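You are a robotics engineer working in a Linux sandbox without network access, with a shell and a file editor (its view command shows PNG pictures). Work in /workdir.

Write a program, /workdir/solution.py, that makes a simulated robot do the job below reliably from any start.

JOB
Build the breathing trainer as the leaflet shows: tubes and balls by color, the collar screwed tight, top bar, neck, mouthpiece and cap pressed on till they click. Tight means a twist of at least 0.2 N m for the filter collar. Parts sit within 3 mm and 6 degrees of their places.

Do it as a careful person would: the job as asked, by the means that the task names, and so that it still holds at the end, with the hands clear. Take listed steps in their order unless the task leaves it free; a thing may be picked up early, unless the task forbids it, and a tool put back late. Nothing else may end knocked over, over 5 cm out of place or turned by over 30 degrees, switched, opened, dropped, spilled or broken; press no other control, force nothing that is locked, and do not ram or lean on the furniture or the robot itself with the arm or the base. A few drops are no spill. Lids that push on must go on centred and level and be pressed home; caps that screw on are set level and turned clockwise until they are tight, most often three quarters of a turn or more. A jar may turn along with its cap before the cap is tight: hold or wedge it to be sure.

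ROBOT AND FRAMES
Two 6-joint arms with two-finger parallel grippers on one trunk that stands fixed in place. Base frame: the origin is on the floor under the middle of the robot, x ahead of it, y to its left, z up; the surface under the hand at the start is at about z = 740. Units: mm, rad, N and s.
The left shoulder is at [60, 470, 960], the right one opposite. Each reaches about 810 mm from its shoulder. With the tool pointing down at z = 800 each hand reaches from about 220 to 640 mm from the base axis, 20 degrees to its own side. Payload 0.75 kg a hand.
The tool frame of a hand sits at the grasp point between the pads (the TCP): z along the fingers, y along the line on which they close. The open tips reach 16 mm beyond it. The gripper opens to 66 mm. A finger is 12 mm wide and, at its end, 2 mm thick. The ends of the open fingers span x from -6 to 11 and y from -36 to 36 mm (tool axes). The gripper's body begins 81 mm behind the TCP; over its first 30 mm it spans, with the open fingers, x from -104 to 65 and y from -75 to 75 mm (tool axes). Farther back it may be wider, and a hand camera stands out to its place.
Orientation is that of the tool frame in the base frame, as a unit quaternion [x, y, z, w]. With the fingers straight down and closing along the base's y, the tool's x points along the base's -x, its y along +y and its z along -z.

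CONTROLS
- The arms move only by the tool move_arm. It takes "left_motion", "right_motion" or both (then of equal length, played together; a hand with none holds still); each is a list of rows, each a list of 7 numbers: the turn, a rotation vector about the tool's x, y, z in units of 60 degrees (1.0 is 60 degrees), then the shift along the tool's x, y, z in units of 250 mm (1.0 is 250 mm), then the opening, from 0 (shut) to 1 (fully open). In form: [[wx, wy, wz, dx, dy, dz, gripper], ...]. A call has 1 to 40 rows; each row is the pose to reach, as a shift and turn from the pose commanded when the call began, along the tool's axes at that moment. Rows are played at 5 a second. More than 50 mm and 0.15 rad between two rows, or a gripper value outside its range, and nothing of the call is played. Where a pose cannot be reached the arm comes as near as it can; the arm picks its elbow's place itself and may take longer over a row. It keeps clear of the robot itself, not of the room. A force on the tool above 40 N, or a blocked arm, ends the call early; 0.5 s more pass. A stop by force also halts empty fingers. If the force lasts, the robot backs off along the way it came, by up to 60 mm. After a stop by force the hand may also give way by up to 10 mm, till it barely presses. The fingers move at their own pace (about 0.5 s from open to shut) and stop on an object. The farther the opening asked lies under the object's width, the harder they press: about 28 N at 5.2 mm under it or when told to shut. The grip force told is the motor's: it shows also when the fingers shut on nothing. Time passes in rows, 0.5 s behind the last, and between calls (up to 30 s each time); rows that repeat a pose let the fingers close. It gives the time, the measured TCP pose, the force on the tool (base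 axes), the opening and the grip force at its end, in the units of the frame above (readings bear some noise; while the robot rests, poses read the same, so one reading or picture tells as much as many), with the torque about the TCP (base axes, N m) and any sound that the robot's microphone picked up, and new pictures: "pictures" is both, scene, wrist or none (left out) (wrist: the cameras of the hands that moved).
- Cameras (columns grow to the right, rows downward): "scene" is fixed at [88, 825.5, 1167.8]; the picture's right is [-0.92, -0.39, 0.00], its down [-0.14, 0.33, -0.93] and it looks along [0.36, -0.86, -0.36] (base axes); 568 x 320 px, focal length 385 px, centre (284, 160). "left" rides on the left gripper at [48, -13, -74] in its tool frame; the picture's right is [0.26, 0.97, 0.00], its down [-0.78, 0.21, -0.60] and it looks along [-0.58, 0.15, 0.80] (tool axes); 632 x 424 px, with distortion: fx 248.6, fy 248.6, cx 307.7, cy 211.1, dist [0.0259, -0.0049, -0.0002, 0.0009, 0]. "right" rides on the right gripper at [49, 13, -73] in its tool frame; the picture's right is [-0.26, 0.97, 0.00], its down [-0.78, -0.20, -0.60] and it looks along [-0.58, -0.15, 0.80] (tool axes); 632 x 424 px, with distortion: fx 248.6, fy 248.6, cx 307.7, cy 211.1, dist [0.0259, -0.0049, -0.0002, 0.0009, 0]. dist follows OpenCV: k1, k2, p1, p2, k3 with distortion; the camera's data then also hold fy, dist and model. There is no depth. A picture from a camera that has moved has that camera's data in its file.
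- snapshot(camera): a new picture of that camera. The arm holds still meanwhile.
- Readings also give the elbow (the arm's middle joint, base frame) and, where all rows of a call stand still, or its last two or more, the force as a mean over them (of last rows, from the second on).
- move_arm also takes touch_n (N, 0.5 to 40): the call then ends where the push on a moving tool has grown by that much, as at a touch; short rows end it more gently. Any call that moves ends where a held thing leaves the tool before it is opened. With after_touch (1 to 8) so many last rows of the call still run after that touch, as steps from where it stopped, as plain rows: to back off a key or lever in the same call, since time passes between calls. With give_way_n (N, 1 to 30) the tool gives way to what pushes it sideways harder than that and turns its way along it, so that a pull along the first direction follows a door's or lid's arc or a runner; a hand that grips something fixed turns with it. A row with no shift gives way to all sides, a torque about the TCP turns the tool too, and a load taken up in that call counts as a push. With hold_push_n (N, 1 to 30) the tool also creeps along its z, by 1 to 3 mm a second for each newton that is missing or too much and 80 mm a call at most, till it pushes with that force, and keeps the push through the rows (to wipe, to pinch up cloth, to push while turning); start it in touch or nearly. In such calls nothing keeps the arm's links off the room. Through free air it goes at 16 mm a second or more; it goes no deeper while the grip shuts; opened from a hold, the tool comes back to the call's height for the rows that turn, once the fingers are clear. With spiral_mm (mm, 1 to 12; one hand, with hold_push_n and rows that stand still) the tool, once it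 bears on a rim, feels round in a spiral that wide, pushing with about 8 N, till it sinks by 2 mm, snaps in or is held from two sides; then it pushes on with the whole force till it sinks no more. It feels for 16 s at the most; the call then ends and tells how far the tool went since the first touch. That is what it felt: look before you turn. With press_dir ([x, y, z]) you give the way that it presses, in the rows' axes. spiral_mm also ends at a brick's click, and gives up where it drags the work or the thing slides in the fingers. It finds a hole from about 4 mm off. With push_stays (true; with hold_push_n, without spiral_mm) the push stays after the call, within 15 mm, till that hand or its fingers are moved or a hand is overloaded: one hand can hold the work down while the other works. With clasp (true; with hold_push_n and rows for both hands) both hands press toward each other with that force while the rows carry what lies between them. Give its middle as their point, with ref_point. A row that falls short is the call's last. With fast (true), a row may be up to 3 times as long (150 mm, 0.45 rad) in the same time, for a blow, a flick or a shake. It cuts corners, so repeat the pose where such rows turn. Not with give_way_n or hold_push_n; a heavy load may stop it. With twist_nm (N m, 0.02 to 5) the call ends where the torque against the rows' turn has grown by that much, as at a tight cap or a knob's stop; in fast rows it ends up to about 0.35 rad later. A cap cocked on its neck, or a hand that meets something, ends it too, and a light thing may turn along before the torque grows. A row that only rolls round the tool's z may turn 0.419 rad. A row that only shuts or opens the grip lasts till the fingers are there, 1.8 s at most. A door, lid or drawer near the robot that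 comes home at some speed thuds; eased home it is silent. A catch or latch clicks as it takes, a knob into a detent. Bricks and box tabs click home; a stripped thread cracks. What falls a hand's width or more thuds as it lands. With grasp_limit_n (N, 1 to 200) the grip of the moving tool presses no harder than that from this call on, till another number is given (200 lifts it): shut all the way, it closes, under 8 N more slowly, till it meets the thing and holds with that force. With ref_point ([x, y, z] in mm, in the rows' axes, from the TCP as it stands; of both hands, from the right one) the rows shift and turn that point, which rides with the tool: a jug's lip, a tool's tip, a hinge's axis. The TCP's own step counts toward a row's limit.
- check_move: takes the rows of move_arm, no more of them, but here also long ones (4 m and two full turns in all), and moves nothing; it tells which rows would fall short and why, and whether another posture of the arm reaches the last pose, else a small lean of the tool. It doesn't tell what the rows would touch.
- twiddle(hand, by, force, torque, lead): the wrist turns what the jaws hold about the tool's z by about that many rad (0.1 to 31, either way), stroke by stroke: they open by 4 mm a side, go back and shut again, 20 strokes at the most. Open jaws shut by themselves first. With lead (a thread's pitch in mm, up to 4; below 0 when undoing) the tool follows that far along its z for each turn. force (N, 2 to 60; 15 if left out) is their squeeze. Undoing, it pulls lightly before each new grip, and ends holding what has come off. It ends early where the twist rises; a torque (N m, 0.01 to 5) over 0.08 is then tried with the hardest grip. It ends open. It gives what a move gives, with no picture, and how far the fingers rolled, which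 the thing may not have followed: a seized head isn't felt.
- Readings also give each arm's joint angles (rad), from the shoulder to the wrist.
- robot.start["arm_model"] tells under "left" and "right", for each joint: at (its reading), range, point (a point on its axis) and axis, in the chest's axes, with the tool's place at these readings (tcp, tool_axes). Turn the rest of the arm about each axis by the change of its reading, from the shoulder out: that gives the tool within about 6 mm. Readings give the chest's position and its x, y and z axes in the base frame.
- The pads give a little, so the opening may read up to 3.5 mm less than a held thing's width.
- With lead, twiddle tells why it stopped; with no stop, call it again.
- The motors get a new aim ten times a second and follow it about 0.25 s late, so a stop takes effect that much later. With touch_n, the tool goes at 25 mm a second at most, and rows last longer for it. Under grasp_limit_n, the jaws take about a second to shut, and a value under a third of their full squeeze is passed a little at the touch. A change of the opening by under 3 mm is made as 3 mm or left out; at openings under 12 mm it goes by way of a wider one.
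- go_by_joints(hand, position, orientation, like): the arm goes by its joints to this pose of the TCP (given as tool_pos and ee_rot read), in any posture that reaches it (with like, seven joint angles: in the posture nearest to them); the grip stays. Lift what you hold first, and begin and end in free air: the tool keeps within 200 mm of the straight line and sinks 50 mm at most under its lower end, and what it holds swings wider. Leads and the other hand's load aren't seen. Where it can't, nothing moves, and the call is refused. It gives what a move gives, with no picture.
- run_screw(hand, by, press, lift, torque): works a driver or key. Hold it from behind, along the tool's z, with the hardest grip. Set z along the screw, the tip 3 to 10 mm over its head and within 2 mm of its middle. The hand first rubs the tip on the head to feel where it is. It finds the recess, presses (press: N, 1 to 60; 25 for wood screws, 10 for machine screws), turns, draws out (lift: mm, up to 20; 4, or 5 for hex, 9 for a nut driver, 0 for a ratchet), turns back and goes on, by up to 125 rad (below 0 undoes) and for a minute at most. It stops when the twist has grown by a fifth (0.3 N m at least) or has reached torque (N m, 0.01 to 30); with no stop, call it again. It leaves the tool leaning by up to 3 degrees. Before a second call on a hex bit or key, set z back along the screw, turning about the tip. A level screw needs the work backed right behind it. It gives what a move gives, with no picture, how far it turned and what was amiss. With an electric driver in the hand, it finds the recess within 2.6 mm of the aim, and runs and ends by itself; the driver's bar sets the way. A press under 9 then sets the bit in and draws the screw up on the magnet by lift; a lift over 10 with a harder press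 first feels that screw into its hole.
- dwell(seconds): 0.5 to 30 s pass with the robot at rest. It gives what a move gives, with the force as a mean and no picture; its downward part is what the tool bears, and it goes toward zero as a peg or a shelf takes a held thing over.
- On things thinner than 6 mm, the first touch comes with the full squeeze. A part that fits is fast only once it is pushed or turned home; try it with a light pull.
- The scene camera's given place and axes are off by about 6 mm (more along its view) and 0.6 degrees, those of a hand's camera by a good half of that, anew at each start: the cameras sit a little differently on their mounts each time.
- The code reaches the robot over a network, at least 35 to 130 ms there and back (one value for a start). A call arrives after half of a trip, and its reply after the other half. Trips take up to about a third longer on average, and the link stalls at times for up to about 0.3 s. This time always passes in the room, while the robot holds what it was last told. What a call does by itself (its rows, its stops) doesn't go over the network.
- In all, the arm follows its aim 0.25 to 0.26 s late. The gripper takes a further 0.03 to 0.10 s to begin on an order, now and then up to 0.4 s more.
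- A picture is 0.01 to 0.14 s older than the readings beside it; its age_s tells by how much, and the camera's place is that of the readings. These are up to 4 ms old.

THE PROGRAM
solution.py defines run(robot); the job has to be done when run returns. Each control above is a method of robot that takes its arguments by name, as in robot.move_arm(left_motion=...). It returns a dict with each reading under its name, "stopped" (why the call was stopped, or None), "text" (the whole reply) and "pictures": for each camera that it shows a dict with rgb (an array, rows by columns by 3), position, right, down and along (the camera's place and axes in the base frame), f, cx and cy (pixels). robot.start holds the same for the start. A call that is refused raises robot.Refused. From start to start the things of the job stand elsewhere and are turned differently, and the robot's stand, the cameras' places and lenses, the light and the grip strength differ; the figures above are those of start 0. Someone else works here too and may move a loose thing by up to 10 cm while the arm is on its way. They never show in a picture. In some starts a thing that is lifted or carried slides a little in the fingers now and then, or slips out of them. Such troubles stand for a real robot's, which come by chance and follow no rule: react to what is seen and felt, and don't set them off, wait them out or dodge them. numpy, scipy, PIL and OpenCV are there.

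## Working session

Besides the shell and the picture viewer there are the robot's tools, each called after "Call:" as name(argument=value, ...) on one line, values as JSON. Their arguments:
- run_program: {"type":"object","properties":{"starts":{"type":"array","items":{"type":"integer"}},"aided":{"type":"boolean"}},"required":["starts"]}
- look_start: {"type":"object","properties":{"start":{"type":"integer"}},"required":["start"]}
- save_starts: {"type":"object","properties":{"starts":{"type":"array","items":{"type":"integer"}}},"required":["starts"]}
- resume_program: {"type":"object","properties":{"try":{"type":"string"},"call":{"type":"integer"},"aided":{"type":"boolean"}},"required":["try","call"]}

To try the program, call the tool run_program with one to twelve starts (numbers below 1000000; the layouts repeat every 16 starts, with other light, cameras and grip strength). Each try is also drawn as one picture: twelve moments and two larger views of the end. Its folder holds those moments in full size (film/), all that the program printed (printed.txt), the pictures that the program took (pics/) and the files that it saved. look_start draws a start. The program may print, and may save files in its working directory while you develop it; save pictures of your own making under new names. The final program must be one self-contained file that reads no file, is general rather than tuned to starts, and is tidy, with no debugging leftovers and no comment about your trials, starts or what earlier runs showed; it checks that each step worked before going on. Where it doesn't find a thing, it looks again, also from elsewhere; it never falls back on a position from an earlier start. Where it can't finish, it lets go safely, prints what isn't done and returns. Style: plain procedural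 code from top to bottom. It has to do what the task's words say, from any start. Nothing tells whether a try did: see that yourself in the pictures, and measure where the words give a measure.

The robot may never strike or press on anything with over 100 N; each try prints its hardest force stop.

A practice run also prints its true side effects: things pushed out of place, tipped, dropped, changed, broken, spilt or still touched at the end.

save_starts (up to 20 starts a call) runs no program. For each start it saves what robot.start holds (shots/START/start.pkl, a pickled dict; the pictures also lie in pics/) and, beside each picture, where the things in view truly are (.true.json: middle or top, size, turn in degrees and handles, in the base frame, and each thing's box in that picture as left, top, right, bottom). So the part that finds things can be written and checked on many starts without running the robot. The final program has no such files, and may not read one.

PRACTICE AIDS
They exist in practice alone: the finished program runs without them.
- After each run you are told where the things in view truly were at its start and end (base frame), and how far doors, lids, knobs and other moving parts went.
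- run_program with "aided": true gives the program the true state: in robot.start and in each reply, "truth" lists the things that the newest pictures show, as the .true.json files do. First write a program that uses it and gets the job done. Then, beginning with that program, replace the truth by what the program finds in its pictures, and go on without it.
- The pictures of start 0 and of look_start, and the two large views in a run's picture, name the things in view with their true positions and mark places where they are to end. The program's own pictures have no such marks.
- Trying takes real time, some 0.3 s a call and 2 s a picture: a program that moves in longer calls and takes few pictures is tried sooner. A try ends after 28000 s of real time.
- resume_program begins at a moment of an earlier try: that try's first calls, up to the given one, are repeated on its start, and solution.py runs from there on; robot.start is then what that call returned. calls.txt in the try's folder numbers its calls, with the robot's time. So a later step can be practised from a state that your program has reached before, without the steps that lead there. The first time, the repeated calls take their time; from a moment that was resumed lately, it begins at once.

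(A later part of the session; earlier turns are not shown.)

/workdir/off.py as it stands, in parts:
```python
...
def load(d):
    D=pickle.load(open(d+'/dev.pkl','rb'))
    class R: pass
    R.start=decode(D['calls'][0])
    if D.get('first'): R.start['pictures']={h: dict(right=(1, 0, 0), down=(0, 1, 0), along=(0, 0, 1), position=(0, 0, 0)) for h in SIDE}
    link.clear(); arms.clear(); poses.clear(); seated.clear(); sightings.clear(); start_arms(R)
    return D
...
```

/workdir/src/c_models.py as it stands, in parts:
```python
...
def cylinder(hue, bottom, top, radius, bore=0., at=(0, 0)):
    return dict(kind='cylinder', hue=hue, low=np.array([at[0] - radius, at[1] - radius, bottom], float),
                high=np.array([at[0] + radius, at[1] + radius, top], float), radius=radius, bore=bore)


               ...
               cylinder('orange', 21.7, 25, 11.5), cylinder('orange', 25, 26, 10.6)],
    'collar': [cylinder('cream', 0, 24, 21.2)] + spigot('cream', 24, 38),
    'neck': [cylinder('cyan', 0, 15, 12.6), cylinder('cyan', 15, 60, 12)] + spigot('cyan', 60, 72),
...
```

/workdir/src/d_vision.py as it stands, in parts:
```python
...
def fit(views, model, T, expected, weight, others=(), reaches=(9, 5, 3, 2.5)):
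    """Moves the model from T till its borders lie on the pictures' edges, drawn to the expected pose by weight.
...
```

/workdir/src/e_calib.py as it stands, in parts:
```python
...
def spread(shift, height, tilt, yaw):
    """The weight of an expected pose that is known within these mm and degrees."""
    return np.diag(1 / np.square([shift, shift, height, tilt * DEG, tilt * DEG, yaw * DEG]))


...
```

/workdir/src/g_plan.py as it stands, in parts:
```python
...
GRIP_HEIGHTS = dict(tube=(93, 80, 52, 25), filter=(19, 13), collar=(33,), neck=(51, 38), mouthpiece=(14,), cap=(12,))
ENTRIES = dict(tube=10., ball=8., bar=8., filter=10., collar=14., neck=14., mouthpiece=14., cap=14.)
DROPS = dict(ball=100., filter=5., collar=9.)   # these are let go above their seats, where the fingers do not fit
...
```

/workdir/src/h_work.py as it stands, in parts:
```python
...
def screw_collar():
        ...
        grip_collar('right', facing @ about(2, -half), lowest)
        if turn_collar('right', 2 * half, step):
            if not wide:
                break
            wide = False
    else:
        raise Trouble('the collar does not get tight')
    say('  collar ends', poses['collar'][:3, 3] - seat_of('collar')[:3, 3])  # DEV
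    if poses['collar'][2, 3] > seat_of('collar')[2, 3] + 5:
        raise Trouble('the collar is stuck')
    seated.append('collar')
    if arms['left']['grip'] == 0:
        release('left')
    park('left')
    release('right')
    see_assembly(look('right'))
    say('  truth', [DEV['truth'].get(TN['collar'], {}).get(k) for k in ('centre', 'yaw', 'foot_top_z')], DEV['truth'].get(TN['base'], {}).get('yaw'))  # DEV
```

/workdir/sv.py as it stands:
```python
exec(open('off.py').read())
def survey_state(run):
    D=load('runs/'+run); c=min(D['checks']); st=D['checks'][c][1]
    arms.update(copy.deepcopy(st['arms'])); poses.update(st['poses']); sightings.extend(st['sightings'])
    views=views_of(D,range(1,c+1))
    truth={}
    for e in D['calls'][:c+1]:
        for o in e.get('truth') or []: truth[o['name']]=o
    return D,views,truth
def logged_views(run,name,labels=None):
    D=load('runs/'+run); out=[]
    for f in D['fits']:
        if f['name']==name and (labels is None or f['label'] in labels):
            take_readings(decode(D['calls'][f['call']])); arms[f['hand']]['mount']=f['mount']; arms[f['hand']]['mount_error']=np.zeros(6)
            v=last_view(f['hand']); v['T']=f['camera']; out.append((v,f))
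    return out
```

View /workdir/v/a.png

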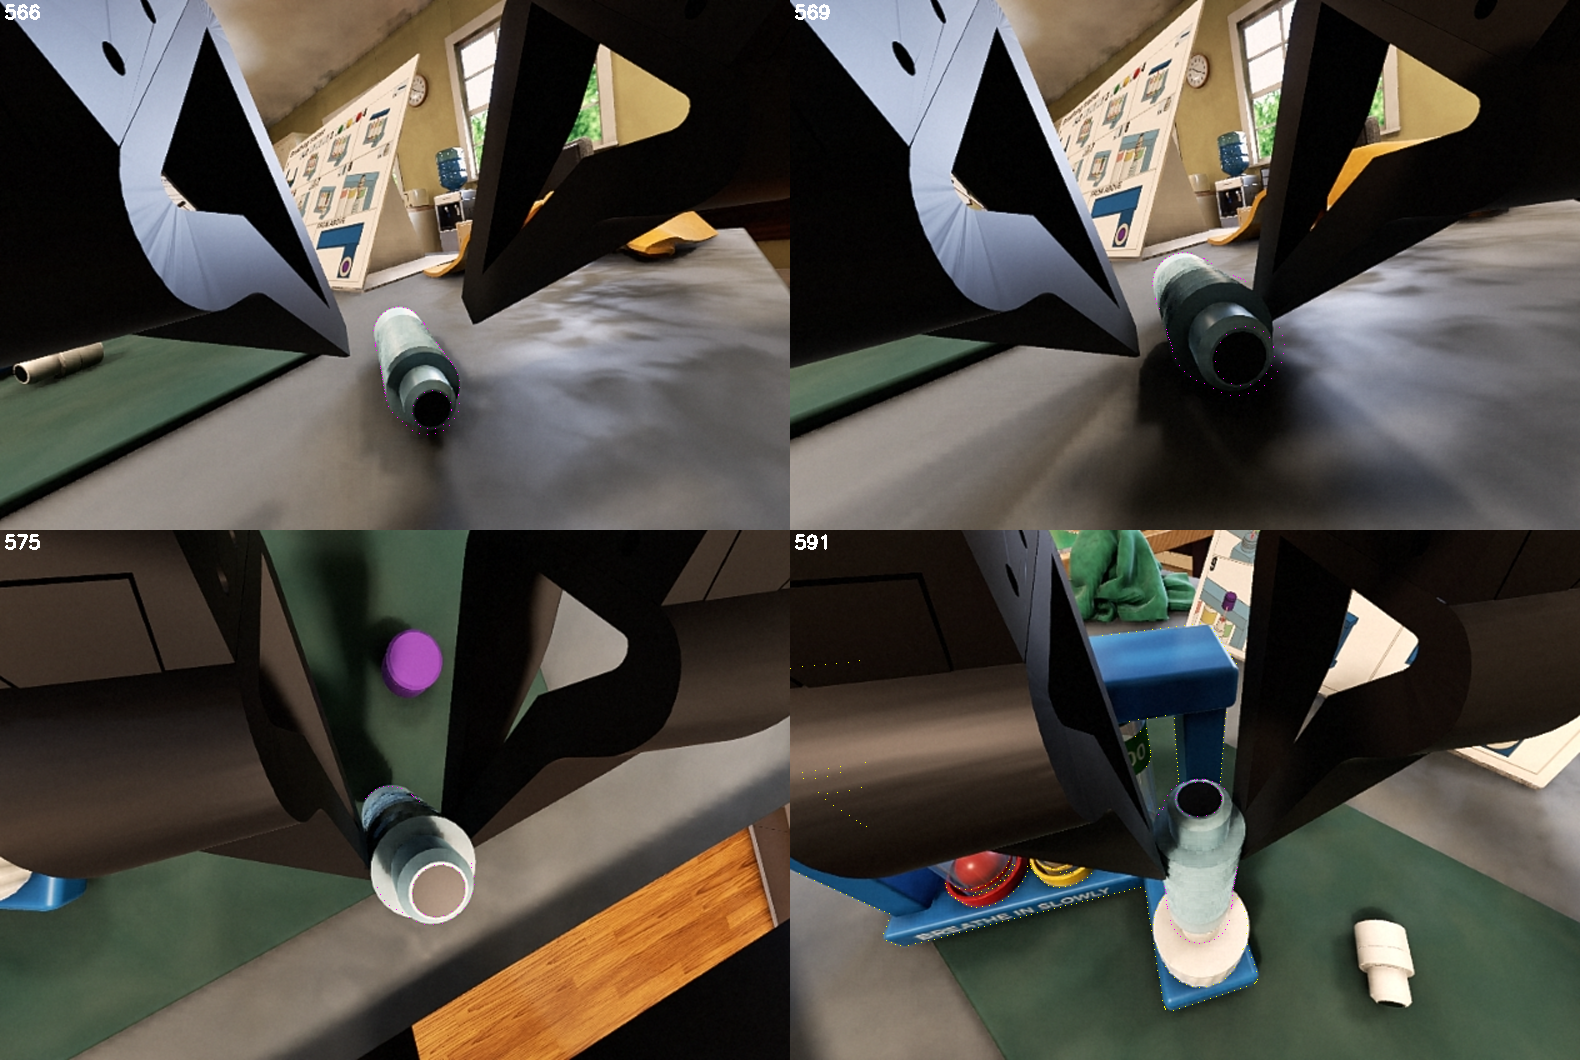

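```bash
cd /workdir && export OMP_NUM_THREADS=1 OPENBLAS_NUM_THREADS=1; python - <<'E' 2>&1 | tail -20
import json,glob,collections
import numpy as np
S=collections.defaultdict(list)
for f in glob.glob('shots/*/pics/*.true.json'):
    for o in json.load(open(f))['things']:
        if o.get('tilt') in (0,): S[o['name']].append(o['size'])
for k,v in S.items(): print(k,np.mean(v,0).round(1),np.min(v,0),np.max(v,0),len(v))
E
cat > t24.py <<'E'
exec(open('sv.py').read())
# relative z of collar vs truth for different radii
for R,r in ((21.2,8.6),(21.5,8.6),(21.5,8.8),(21.8,8.8),(21.8,9.0)):
    m=[cylinder('cream',0,24,R),cylinder('cream',24,35.8,r),cylinder('cream',35.8,38,r-2.2),cylinder('dark',38,38.1,5.5)]
    out=[]
    for run in ('019_start20','018_start16'):
        for v,f in logged_views(run,'collar',['collar'])[:4]:
            g=fit([v],m,f['T'],f['T'],spread(5,5,.5,.5),[],(4,2.5,2.5,2.5)); out.append((g['score'],g['T'][2,3]-f['T'][2,3]))
    print(R,r,np.round(np.array(out).T*[[100],[1]],1))
E
python t24.py 2>&1 | tail -12
```

```text
trainer base [190. 116. 125.] [190. 116. 125.] [190. 116. 125.] 27
red banded tube [ 31.  31. 104.] [ 31.  31. 104.] [ 31.  31. 104.] 36
red float ball [24. 24. 24.] [24. 24. 24.] [24. 24. 24.] 48
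yellow float ball [24. 24. 24.] [24. 24. 24.] [24. 24. 24.] 48
green banded tube [ 31.  31. 104.] [ 31.  31. 104.] [ 31.  31. 104.] 42
pleated filter [23. 23. 26.] [23. 23. 26.] [23. 23. 26.] 42
top bar [186.  38.  23.] [186.  38.  23.] [186.  38.  23.] 48
filter collar [43. 42. 38.] [43. 42. 38.] [43. 42. 38.] 45
dust cap [24. 23. 19.] [24. 23. 19.] [24. 23. 19.] 45
trainer board [620. 250.  10.] [620. 250.  10.] [620. 250.  10.] 48
yellow banded tube [ 31.  31. 104.] [ 31.  31. 104.] [ 31.  31. 104.] 39
green float ball [24. 24. 24.] [24. 24. 24.] [24. 24. 24.] 45
mouthpiece [24. 23. 35.] [24. 23. 35.] [24. 23. 35.] 12
trainer leaflet [420. 193. 265.] [420. 193. 265.] [420. 193. 265.] 12
ribbed neck [25. 24. 72.] [25. 24. 72.] [25. 24. 72.] 3
21.2 8.6 [[91.4 90.6 91.1 89.9 93.8 93.4 93.8 78.7]
 [ 0.1  0.1 -0.2  0.   0.1  0.   0.1  0.1]]
21.5 8.6 [[87.8 87.2 87.7 86.7 94.6 94.5 96.  77.5]
 [-1.4 -1.3 -1.6 -1.2 -1.  -1.  -1.  -1.1]]
21.5 8.8 [[86.5 86.5 87.6 86.6 94.8 94.  95.3 79.1]
 [-1.4 -1.3 -1.6 -1.2 -1.  -1.  -1.  -1. ]]
21.8 8.8 [[83.3 82.4 82.7 82.  94.1 93.2 94.9 75.4]
 [-2.8 -2.6 -2.9 -2.6 -2.  -2.1 -2.1 -2.2]]
21.8 9.0 [[83.8 82.4 83.3 80.8 93.9 93.2 94.3 77.5]
 [-2.8 -2.6 -2.9 -2.5 -2.1 -2.  -2.1 -2.2]]
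```

```bash
cd /workdir && export OMP_NUM_THREADS=1 OPENBLAS_NUM_THREADS=1; sed -i "s/cylinder('cream', 0, 24, 21.2)/cylinder('cream', 0, 24, 21.4)/" src/c_models.py; sed -i "s/neck=14., mouthpiece=14., cap=14.)/neck=15., mouthpiece=15., cap=15.)/" src/g_plan.py; sed -i "s/^BAR_OFFSETS = .*/BAR_OFFSETS = [(0, 0), (-3, 0), (3, 0), (-6, 0), (6, 0), (0, 2), (0, -2)]/; s/seat_of('collar')\[2, 3\] + 5:/seat_of('collar')[2, 3] + 7:/" src/h_work.py; ls runs/017_start22 runs/017_start22/pics shots/6/pics; python - <<'E'
import json,glob,cv2,numpy as np
for f in sorted(glob.glob('shots/6/pics/*.true.json')):
    for o in json.load(open(f))['things']:
        if 'scene' in f or 'leaf' in o['name']: print(f[-16:],{k:v for k,v in o.items() if k!='box'})
ims=[cv2.imread(f) for f in sorted(glob.glob('runs/017_start22/pics/*left.png'))][1:7]
print(len(ims))
ims=[i[::-1,::-1] for i in ims]
while len(ims)<6: ims.append(ims[0]*0)
cv2.imwrite('v/a.png',np.vstack([np.hstack(ims[:3]),np.hstack(ims[3:])]))
E
```

```text
runs/017_start22:
calls.txt
film
film.png
log.txt
pics
printed.txt
solution.py

runs/017_start22/pics:
000_left.json
000_left.png
000_right.json
000_right.png
000_scene.json
000_scene.png
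004_left.json
004_left.png
006_left.json
006_left.png
009_left.json
009_left.png
012_left.json
012_left.png
014_left.json
014_left.png
017_left.json
017_left.png
019_left.json
019_left.png
023_right.json
023_right.png
026_right.json
026_right.png
028_right.json
028_right.png
031_right.json
031_right.png
033_right.json
033_right.png
036_right.json
036_right.png
038_right.json
038_right.png
041_right.json
041_right.png
043_right.json
043_right.png
046_right.json
046_right.png
050_left.json
050_left.png

shots/6/pics:
000_left.json
000_left.png
000_left.true.json
000_right.json
000_right.png
000_right.true.json
000_scene.json
000_scene.png
000_scene.true.json
_scene.true.json {'name': 'trainer base', 'centre': [496.0, -20.0, 808.0], 'size': [190.0, 116.0, 125.0], 'yaw': -90.0, 'tilt': 0, 'foot_top_z': [746.0, 871.0]}
_scene.true.json {'name': 'red banded tube', 'centre': [644.0, 156.0, 767.0], 'size': [31.0, 31.0, 104.0], 'yaw': -76.0, 'tilt': 77, 'foot_top_z': [733.0, 800.0]}
_scene.true.json {'name': 'red float ball', 'centre': [444.0, 110.0, 758.0], 'size': [24.0, 24.0, 24.0], 'yaw': -90.0, 'tilt': 0, 'foot_top_z': [746.0, 770.0]}
_scene.true.json {'name': 'yellow banded tube', 'centre': [525.0, 136.0, 798.0], 'size': [31.0, 31.0, 104.0], 'yaw': -172.0, 'tilt': 0, 'foot_top_z': [746.0, 850.0]}
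_scene.true.json {'name': 'yellow float ball', 'centre': [489.0, 284.0, 758.0], 'size': [24.0, 24.0, 24.0], 'yaw': 100.0, 'tilt': 0, 'foot_top_z': [746.0, 770.0]}
_scene.true.json {'name': 'green banded tube', 'centre': [581.0, 240.0, 798.0], 'size': [31.0, 31.0, 104.0], 'yaw': 28.0, 'tilt': 0, 'foot_top_z': [746.0, 850.0]}
_scene.true.json {'name': 'green float ball', 'centre': [465.0, 190.0, 760.0], 'size': [24.0, 24.0, 24.0], 'yaw': -90.0, 'tilt': 0, 'foot_top_z': [748.0, 772.0]}
_scene.true.json {'name': 'pleated filter', 'centre': [530.0, -401.0, 753.0], 'size': [23.0, 23.0, 26.0], 'yaw': -102.0, 'tilt': 0, 'foot_top_z': [740.0, 766.0]}
_scene.true.json {'name': 'top bar', 'centre': [390.0, 185.0, 757.0], 'size': [186.0, 38.0, 23.0], 'yaw': -90.0, 'tilt': 0, 'foot_top_z': [746.0, 769.0]}
_scene.true.json {'name': 'filter collar', 'centre': [552.0, -175.0, 765.0], 'size': [43.0, 42.0, 38.0], 'yaw': -37.0, 'tilt': 0, 'foot_top_z': [746.0, 784.0]}
_scene.true.json {'name': 'ribbed neck', 'centre': [487.0, -309.0, 758.0], 'size': [25.0, 24.0, 72.0], 'yaw': -131.0, 'tilt': 90, 'foot_top_z': [746.0, 770.0]}
_scene.true.json {'name': 'mouthpiece', 'centre': [420.0, -163.0, 758.0], 'size': [24.0, 23.0, 35.0], 'yaw': -136.0, 'tilt': 90, 'foot_top_z': [746.0, 769.0]}
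_scene.true.json {'name': 'dust cap', 'centre': [335.0, -225.0, 753.0], 'size': [24.0, 23.0, 19.0], 'yaw': -126.0, 'tilt': 19, 'foot_top_z': [738.0, 767.0]}
_scene.true.json {'name': 'trainer board', 'centre': [470.0, -20.0, 745.0], 'size': [620.0, 250.0, 10.0], 'yaw': -90.0, 'tilt': 0, 'foot_top_z': [740.0, 750.0]}
6
```

```bash
cd /workdir; ls; ls src runs; wc -l src/*; cat mk.py
```

```text
a.txt
b.txt
basefits2.pkl
body.py
bs.py
cal009.pkl
close.pkl
crops.py
dev_head.py
err2.py
err2b.py
fg.pkl
fing.py
fitbase.py
fv.py
g.pkl
lay.py
lib.py
mk.py
mont.py
off.py
old
par.sh
pics
pl.out
pl.py
refine.py
runs
shots
solution.py
src
sruns
start0
strict.txt
sv.py
t1.py
t10.py
t11.py
t12.py
t13.py
t14.py
t15.py
t16.py
t17.py
t18.py
t19.py
t2.py
t20.py
t21.py
t22.py
t23.py
t24.py
t3.py
t4.py
t5.py
t6.py
t7.py
t8.py
t9.py
v
vis.py
runs:
002_start0
003_start0
004_start11
004_start2
004_start4
005_start4
006_start4
007_start2
007_start4
008_start4
009_start107
009_start125
009_start143
009_start17
009_start36
009_start55
009_start73
009_start90
010_start9
011_start9
012_start10
012_start13
013_start0
013_start10
013_start13
013_start2
014_start10
014_start13
015_start13
016_start13
017_start16
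017_start18
017_start19
017_start20
017_start21
017_start22
017_start23
017_start24
017_start27
017_start28
017_start30
017_start33
018_start16
018_start18
018_start20
018_start29
019_start20

src:
a_geom.py
b_arm.py
c_models.py
d_vision.py
dev.py
e_calib.py
f_find.py
g_plan.py
h_work.py
i_main.py
   96 src/a_geom.py
  190 src/b_arm.py
  132 src/c_models.py
  271 src/d_vision.py
   44 src/dev.py
   74 src/e_calib.py
  230 src/f_find.py
  241 src/g_plan.py
  535 src/h_work.py
   92 src/i_main.py
 1905 total
#!/usr/bin/env python3
# mk.py [stop=N] [resume=runs/xxx:call] [extra=file]
import sys,glob,pickle,base64,zlib
o=dict(a.split('=',1) for a in sys.argv[1:])
s=''.join(open(f).read() for f in sorted(glob.glob('/workdir/src/[a-z]_*.py')))+open('/workdir/src/dev.py').read()
s+='\nSTOP = %s\n'%o.get('stop','12')
if 'resume' in o:
    d,c=o['resume'].split(':'); D=pickle.load(open('/workdir/'+d+'/dev.pkl','rb')); c=int(c)
    print(D['checks'][c][0]); s+='RESUME = %r\n'%base64.b64encode(zlib.compress(pickle.dumps((c,D['checks'][c][1]))))
if 'extra' in o: s+=open(o['extra']).read()
open('/workdir/solution.py','w').write(s); compile(s,'solution.py','exec')
```

```bash
cd /workdir; cat src/a_geom.py src/b_arm.py src/c_models.py
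```

```text
"""Builds the breathing trainer.

The hand cameras find the parts by fitting models of them to the pictures, and views of the base
calibrate the arms. The base is set where both hands reach it; then each part is picked up, turned
upright by way of the mat where it has to be, put in its place and checked there.
Lengths are in mm, angles in rad, poses are 4 x 4 matrices in the robot's base frame.
"""
import cv2
import numpy as np
from scipy.spatial.transform import Rotation

DEG = np.pi / 180
UP = np.array([0., 0., 1.])
TABLE_Z, MAT_Z = 740., 746.

link = {}       # the robot, its last reply and the number of clicks heard
arms = {}       # for each hand: readings, command, calibration and what it holds
poses = {}      # where each thing that is not held was last seen
astray = {}     # for each thing that is lost, a point near which it was
seated = []     # the parts that are in their places on the base
sightings = []  # views of the base, for the calibration


class Trouble(Exception):
    """A step did not work."""


# ---------------------------------------------------------------- geometry

def unit(v):
    return v / np.maximum(np.linalg.norm(v, axis=-1, keepdims=True), 1e-9)


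def turn(vector):
    return Rotation.from_rotvec(vector).as_matrix()


def about(axis, angle):
    """Rotations by one or many angles about the x, y or z axis (0, 1, 2)."""
    angle = np.asarray(angle, float)
    i, j = (axis + 1) % 3, (axis + 2) % 3
    R = np.zeros(angle.shape + (3, 3))
    R[..., axis, axis] = 1
    R[..., i, i] = R[..., j, j] = np.cos(angle)
    R[..., j, i] = np.sin(angle)
    R[..., i, j] = -np.sin(angle)
    return R


def frame(point=(0, 0, 0), R=np.eye(3)):
    point = np.asarray(point, float)
    T = np.zeros(np.broadcast_shapes(point.shape[:-1], R.shape[:-2]) + (4, 4))
    T[..., :3, :3], T[..., :3, 3], T[..., 3, 3] = R, point, 1
    return T


def inv(T):
    return np.linalg.inv(T)


def place(T, points):
    return np.asarray(points, float) @ T[:3, :3].T + T[:3, 3]


def shifted(T, shift):
    return frame(T[..., :3, 3] + shift, T[..., :3, :3])


def nudged(T, step):
    """The pose after a shift (first three numbers) and a turn about its own origin (last three)."""
    return frame(T[:3, 3] + step[:3], turn(step[3:]) @ T[:3, :3])


def gap(A, B):
    """The step that takes pose B to pose A."""
    return np.r_[A[:3, 3] - B[:3, 3], Rotation.from_matrix(A[:3, :3] @ B[:3, :3].T).as_rotvec()]


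def angle_between(a, b):
    return np.arccos(np.clip(unit(a) @ unit(b), -1, 1))


def swing(a, b):
    """The least rotation that takes direction a to direction b."""
    return turn(unit(np.cross(a, b)) * angle_between(a, b))


def downward(yaw, pitch=0):
    """Tool axes with the fingers down, headed by yaw and tipped forward by pitch (degrees)."""
    return about(2, np.multiply(yaw, DEG)) @ about(1, np.pi - np.multiply(pitch, DEG))


def ramp(x, low, high):
    return np.clip((x - low) / (high - low), 0, 1)


# ---------------------------------------------------------------- the arms

SIDE = {'left': 1, 'right': -1}
UPPER_ARM, FOREARM, TOOL_LENGTH, FULL_OPENING = np.array([59.55, 0, 300]), 300., 199.75, 66.
JOINT_LOW = np.array([-2.9, -1.6, 0.6, -2.6, 0.3, -2.85])
JOINT_HIGH = np.array([2.9, 1.1, 2.9, 2.6, 2.05, 2.85])
STIFFNESS = np.array([43, 265, 227, 10.4, 37, 10.4])         # N m for each rad of lag
FRICTION = np.array([.15, .15, .37, .15, .2, .15]) * DEG     # lag that a joint needs to move ...
LOAD_FRICTION = np.array([0, .08, 0, 0, 0, 0]) * DEG         # ... and more for each N m that it bears
SAG = np.array([0, -.15, 0, 0, 0, 0]) * DEG                  # lag at rest for each N m
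FLEX = np.array([0, 0, -.17, 0, .32, 0]) * DEG               # bending behind the motor for each N m


def shoulder(hand):
    return np.array([60., 470. * SIDE[hand], 960.])


def chain(hand, q):
    """Tool pose, and a point and the axis of each joint, for one or many sets of joint angles."""
    s = -SIDE[hand]
    upper = about(2, s * q[..., 0]) @ about(1, q[..., 1])
    fore = upper @ about(1, q[..., 2])
    rolled = fore @ about(2, s * q[..., 3])
    R = rolled @ about(1, q[..., 4]) @ about(2, s * q[..., 5])
    elbow = shoulder(hand) + upper @ UPPER_ARM
    wrist = elbow + FOREARM * fore[..., 2]
    root = shoulder(hand) + 0 * elbow
    points = np.stack([root, root, elbow, wrist, wrist, wrist], -2)
    axes = np.stack([s * UP + 0 * elbow, upper[..., 1], fore[..., 1], s * fore[..., 2], rolled[..., 1],
                     s * R[..., 2]], -2)
    return frame(wrist + TOOL_LENGTH * R[..., 2], R), points, axes


def forward(hand, q):
    return chain(hand, np.asarray(q))[0]


def inverse(hand, T):
    """Joint angles for one or many tool poses, and how far they keep from their limits."""
    s = -SIDE[hand]
    wrist = T[..., :3, 3] - TOOL_LENGTH * T[..., :3, 2] - shoulder(hand)
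    length, bend = np.linalg.norm(UPPER_ARM), np.arctan2(UPPER_ARM[0], UPPER_ARM[2])
    cos = np.clip(((wrist ** 2).sum(-1) - length ** 2 - FOREARM ** 2) / (2 * length * FOREARM), -1, 1)
    fold = np.arccos(cos)
    heading = np.arctan2(wrist[..., 1], wrist[..., 0])
    lean = np.arctan2(np.hypot(wrist[..., 0], wrist[..., 1]), wrist[..., 2])
    lean -= np.arctan2(FOREARM * np.sin(fold), length + FOREARM * cos)
    M = about(1, -lean - fold) @ about(2, -heading) @ T[..., :3, :3]
    q = np.stack([s * heading, lean - bend, fold + bend, s * np.arctan2(M[..., 1, 2], M[..., 0, 2]),
                  np.arccos(np.clip(M[..., 2, 2], -1, 1)), s * np.arctan2(M[..., 2, 1], -M[..., 2, 0])], -1)
    return q, np.minimum(q - JOINT_LOW, JOINT_HIGH - q).min(-1)


def jacobian(hand, q, point):
    _, points, axes = chain(hand, q)
    return np.vstack([np.cross(axes, point - points).T, axes.T])


def weight_torque(hand, q):
    T, points, axes = chain(hand, q)
    torque = np.zeros(6)
    for joint, mass, centre in ((1, .8, .3 * points[1] + .7 * points[2]), (2, .75, .4 * points[2] + .6 * points[3]),
                                (5, .9, points[3] + 90 * T[:3, 2])):
        moments = np.cross(centre - points, -9.81e-3 * mass * UP)
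        torque[:joint + 1] += (moments * axes).sum(1)[:joint + 1]
    return torque


def true_joints(hand, reading=None):
    reading = arms[hand]['reading'] if reading is None else reading
    return reading + arms[hand]['offsets'] + FLEX * weight_torque(hand, reading)


def tool(hand, reading=None):
    return forward(hand, true_joints(hand, reading))


def take_readings(reply):
    link['reply'] = reply
    link['clicks'] += any(line.startswith('heard') and ('snap' in line or 'click' in line) for line in reply['text'].splitlines())
    for hand, arm in arms.items():
        arm['reading'] = np.delete(np.array(reply[hand + '_joint angles'], float), 2)
        arm['opening'] = reply[hand + '_opening']


def start_arms(robot):
    link.update(robot=robot, clicks=0)
    arms.update({hand: dict(offsets=np.zeros(6), mount_error=np.zeros(6), held=None, grip=FULL_OPENING)
                 for hand in SIDE})
    take_readings(robot.start)
    for hand, arm in arms.items():
        picture = robot.start['pictures'][hand]
        axes = np.array([picture['right'], picture['down'], picture['along']]).T
        camera = frame(picture['position'], Rotation.from_matrix(axes).as_matrix())
        arm['mount'] = inv(forward(hand, arm['reading'])) @ camera
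        arm['command'] = command_for(hand, true_joints(hand))


def command_for(hand, q, motion=0, load=None):
    """What the motors must be told so that the joints come to q, given the way they move and a load to exert."""
    weight = weight_torque(hand, q)
    command = q - arms[hand]['offsets'] + (SAG - FLEX) * weight
    command += (FRICTION + LOAD_FRICTION * np.abs(weight)) * np.clip(motion / (.06 * DEG), -1, 1)
    if load is not None:
        point, force = load
        command += jacobian(hand, q, point)[:3].T @ force / 1000 / STIFFNESS
    return command


def play(hand, commands, pictures='none'):
    """Plays joint commands as rows, with more rows between them where they lie far apart."""
    arm, steps = arms[hand], []
    for a, b in zip([arm['command']] + commands, commands):
        step = gap(forward(hand, b), forward(hand, a))
        count = 1 + int(max(np.linalg.norm(step[:3]) / 42, np.linalg.norm(step[3:]) / .13))
        steps += [a + (b - a) * (i + 1) / count for i in range(count)]
    while steps:
        batch, steps = steps[:38], steps[38:]
        moves = inv(forward(hand, arm['command'])) @ forward(hand, batch)
        rows = np.c_[Rotation.from_matrix(moves[:, :3, :3]).as_rotvec() / (60 * DEG), moves[:, :3, 3] / 250,
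                     np.full(len(batch), arm['grip'] / FULL_OPENING)]
        reply = link['robot'].move_arm(**{hand + '_motion': rows.tolist()}, pictures=pictures)
        take_readings(reply)
        arm['command'] = command_for(hand, true_joints(hand)) if reply['stopped'] else batch[-1]
        if reply['stopped']:
            raise Trouble('the %s arm was stopped: %s' % (hand, reply['stopped']))


def follow(hand, path):
    """Moves through a list of joint angles, leading each joint by the lag that its friction causes."""
    before = [true_joints(hand)] + path[:-1]
    commands = [command_for(hand, q, q - last) for q, last in zip(path, before)]
    play(hand, commands + [commands[-1], command_for(hand, path[-1])])


def learn_lag(hand, q):
    """After a move to q through free air, what is missing tells where the motors' aim really lies."""
    arms[hand]['command'] = arms[hand]['command'] - .45 * np.clip(q - true_joints(hand), -2 * DEG, 2 * DEG)


def joint_path(hand, stations, pace=30):
    """Joint angles along straight lines between stations, at most pace mm apart, easing in at the end."""
    fine = np.vstack([np.linspace(a, b, 40) for a, b in zip(stations, stations[1:])])
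    T = forward(hand, fine)
    turns = Rotation.from_matrix(T[1:, :3, :3] @ T[:-1, :3, :3].transpose(0, 2, 1)).magnitude()
    steps = np.maximum(np.linalg.norm(np.diff(T[:, :3, 3], axis=0), axis=1), 280 * turns)
    run = np.r_[0, np.cumsum(np.maximum(steps, 150 * np.abs(np.diff(fine, axis=0)).max(1)))]
    marks = np.linspace(0, run[-1], 2 + int(run[-1] / pace))[1:]
    marks = np.r_[marks[0] / 3, marks[:-1], run[-1] - marks[0] / 3, run[-1]]
    return list(np.stack([np.interp(marks, run, joint) for joint in fine.T], 1))


def joints_for(hand, T):
    q, margin = inverse(hand, T)
    if margin < -.17:
        raise Trouble('the %s arm does not reach' % hand)
    return q


def settle(hand, goal, within=1., point=(0, 0, 0)):
    """Corrects the joints until the given point of the tool lies where the goal has it."""
    q = joints_for(hand, goal)
    for _ in range(8):
        error = place(goal, point) - place(tool(hand), point)
        if np.linalg.norm(error * [1, 1, .6]) < within and np.linalg.norm(gap(goal, tool(hand))[3:]) < .015 * within:
            break
        learn_lag(hand, q)
        follow(hand, [q])
    DEV['settle'].append((_, error, gap(goal, tool(hand))[3:] / DEG))  # DEV


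def slide(hand, goal, pace=10):
    """Moves the tool along a straight line."""
    start = tool(hand)
    step = gap(goal, start)
    count = 1 + int(max(np.linalg.norm(step[:3]), 200 * np.linalg.norm(step[3:])) / pace)
    follow(hand, [joints_for(hand, nudged(start, step * (i + 1) / count)) for i in range(count)])


def set_grip(hand, opening):
    arms[hand]['grip'] = min(opening, FULL_OPENING)
    play(hand, [arms[hand]['command']] * 4)


def press(hand, goal, point, forces):
    """Pushes straight down at a point, with one force after the other, while the tool stays at the goal."""
    q = joints_for(hand, goal)
    play(hand, [command_for(hand, q, load=(point, -force * UP)) for force in forces])


# ---------------------------------------------------------------- the things

def box(hue, low, high, rounding=2.):
    return dict(kind='box', hue=hue, low=np.array(low, float), high=np.array(high, float), rounding=rounding)


def cylinder(hue, bottom, top, radius, bore=0., at=(0, 0)):
    return dict(kind='cylinder', hue=hue, low=np.array([at[0] - radius, at[1] - radius, bottom], float),
                high=np.array([at[0] + radius, at[1] + radius, top], float), radius=radius, bore=bore)


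def sphere(hue, radius):
    return dict(kind='sphere', hue=hue, low=np.array([-radius, -radius, 0.]),
                high=np.array([radius, radius, 2. * radius]), radius=radius, bore=0)


def spigot(hue, bottom, top):
    return [cylinder(hue, bottom, top - 2.2, 8.6), cylinder(hue, top - 2.2, top, 6.4),
            cylinder('dark', top, top + .1, 5.5)]


COLOURS = ['red', 'yellow', 'green']
RING_X = {'red': -44., 'yellow': 0., 'green': 44.}
SOCKET = (66.1, -68.2)
MODELS = {
    'base': [box('blue', (-95, -24, 3.3), (95, 24, 20)), box('blue', (42.3, -92, 3.3), (90, -15, 19)),
             box('blue', (74.3, -13, 14), (92.2, 13, 125)), box('blue', (-92.2, -13, 14), (-74.3, 13, 125)),
             cylinder('blue', 14, 35.6, 16.3, 12.8, SOCKET)],
    'top bar': [box('blue', (-93.3, -19, 7.4), (93.3, 19, 23)), box('clear', (-58, -13, 0), (58, 13, 8))],
    'filter': [cylinder('orange', 1, 4.3, 11.5), cylinder('orange', 0, 1, 10.6), cylinder('cream', 4.3, 21.7, 11.5),
               cylinder('orange', 21.7, 25, 11.5), cylinder('orange', 25, 26, 10.6)],
    'collar': [cylinder('cream', 0, 24, 21.4)] + spigot('cream', 24, 38),
    'neck': [cylinder('cyan', 0, 15, 12.6), cylinder('cyan', 15, 60, 12)] + spigot('cyan', 60, 72),
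    'mouthpiece': [cylinder('cream', 0, 20.6, 11.8)] + spigot('cream', 20.6, 35),
    'cap': [cylinder('purple', 0, 17.2, 11.9), cylinder('purple', 17.2, 19, 10.1)],
    'mat': [cylinder('cream', 6, 8.5, 10, 6.5, (-3, y)) for y in (155, 211, 267)],
    'leaflet': [box('cream', (0, -210, 0), (4, 210, 300), 0)],
}
PARTS = [colour + ' tube' for colour in COLOURS] + [colour + ' ball' for colour in COLOURS]
PARTS += ['top bar', 'filter', 'collar', 'neck', 'mouthpiece', 'cap']
SEATS = {'top bar': (0, 0, 118.3), 'filter': SOCKET + (20,), 'collar': SOCKET + (24,), 'neck': SOCKET + (49,),
         'mouthpiece': SOCKET + (109,), 'cap': SOCKET + (130,)}
for colour, ring_x in RING_X.items():
    SEATS[colour + ' tube'] = SEATS[colour + ' ball'] = (ring_x, 0, 20)
    MODELS['base'] += [cylinder(colour, 20, 29.5, 19.6, 16.6, (ring_x, 0)),
                       cylinder('dark', 20, 20.2, 4.6, 0, (ring_x, 0))]
    MODELS[colour + ' tube'] = [cylinder(colour, 74, 93.8, 15.8, 15.5), cylinder(colour, 101.5, 103.9, 15.9, 14.85),
                                cylinder(colour, 10.7, 14.1, 15.9, 15.5), cylinder('clear', 0, 101.5, 15.4, 14.9)]
    MODELS[colour + ' ball'] = [sphere(colour, 12)]


def kind(name):
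    return name.split()[-1]


def bounds(model):
    return np.min([solid['low'] for solid in model], 0), np.max([solid['high'] for solid in model], 0)


def corners(low, high):
    return np.where(np.indices((2, 2, 2)).reshape(3, -1).T[:, ::-1], high, low)


def middle(solid):
    return (solid['low'] + solid['high']) / 2


def is_round(name):
    return name not in ('base', 'top bar')


def standing(T):
    return T[2, 2] > .7


def centre(name, T):
    return place(T, np.mean(bounds(MODELS[name]), 0))


def distance(model, points):
    """How far points, given in the model's axes, lie outside it."""
    nearest = np.full(points.shape[:-1], np.inf)
    for solid in model:
        offset, half = points - middle(solid), (solid['high'] - solid['low']) / 2
        if solid['kind'] == 'sphere':
            beyond = np.linalg.norm(offset, axis=-1, keepdims=True) - half[0]
        elif solid['kind'] == 'cylinder':
            beyond = np.stack([np.hypot(offset[..., 0], offset[..., 1]), np.abs(offset[..., 2])], -1) - half[1:]
        else:
            beyond = np.abs(offset) - half
        nearest = np.minimum(nearest, np.linalg.norm(np.maximum(beyond, 0), axis=-1) + np.minimum(beyond.max(-1), 0))
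    return nearest


def row(a, b, radius, last_radius=None):
    """Spheres (centre and radius) along a line."""
    a, b = np.r_[a, radius], np.r_[b, last_radius or radius]
    return np.linspace(a, b, 2 + int(np.linalg.norm(b - a) / max(5., (a[3] + b[3]) / 2)))


def carried(T, spheres):
    """Spheres after one or many poses have moved them."""
    centres = spheres[:, :3] @ np.swapaxes(T[..., :3, :3], -1, -2) + T[..., None, :3, 3]
    return np.concatenate([centres, np.broadcast_to(spheres[:, 3:], centres.shape[:-1] + (1,))], -1)


def spheres_of(name, T):
    """Spheres that about fill the thing."""
    low, high = bounds(MODELS[name])
    if name == 'base':
        rows = [row((-84, y, 11), (84, y, 11), 11) for y in (-14, 14)] + [row((x, 0, 20), (x, 0, 115), 13) for x in (-83, 83)]
        rows += [row((x, -30, 11), (x, -82, 11), 11) for x in (53, 80)]
    elif name == 'top bar':
        rows = [row((-83, y, 11.5), (83, y, 11.5), 11.5) for y in (-8, 8)]
    elif name == 'collar':
        rows = [np.c_[about(2, np.arange(6) * 60 * DEG) @ (10, 0, 12), np.full(6, 12)], [(0, 0, 29, 9)]]
    else:
        radius = min(high[0], high[2] / 2)
        rows = [row((0, 0, radius), (0, 0, high[2] - radius), radius)]
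    return carried(T, np.vstack(rows))


def clearance(spheres, names):
    """The least distance from each set of spheres to these things."""
    flat, least = spheres.reshape(-1, 4), np.full(spheres.shape[:-1], 60.).ravel()
    for name in names:
        points, (low, high) = place(inv(poses[name]), flat[:, :3]), bounds(MODELS[name])
        near = np.flatnonzero(np.maximum(low - points, points - high).max(1) - flat[:, 3] < 30)
        least[near] = np.minimum(least[near], distance(MODELS[name], points[near]) - flat[near, 3])
    return least.reshape(spheres.shape[:-1]).min(-1)
```

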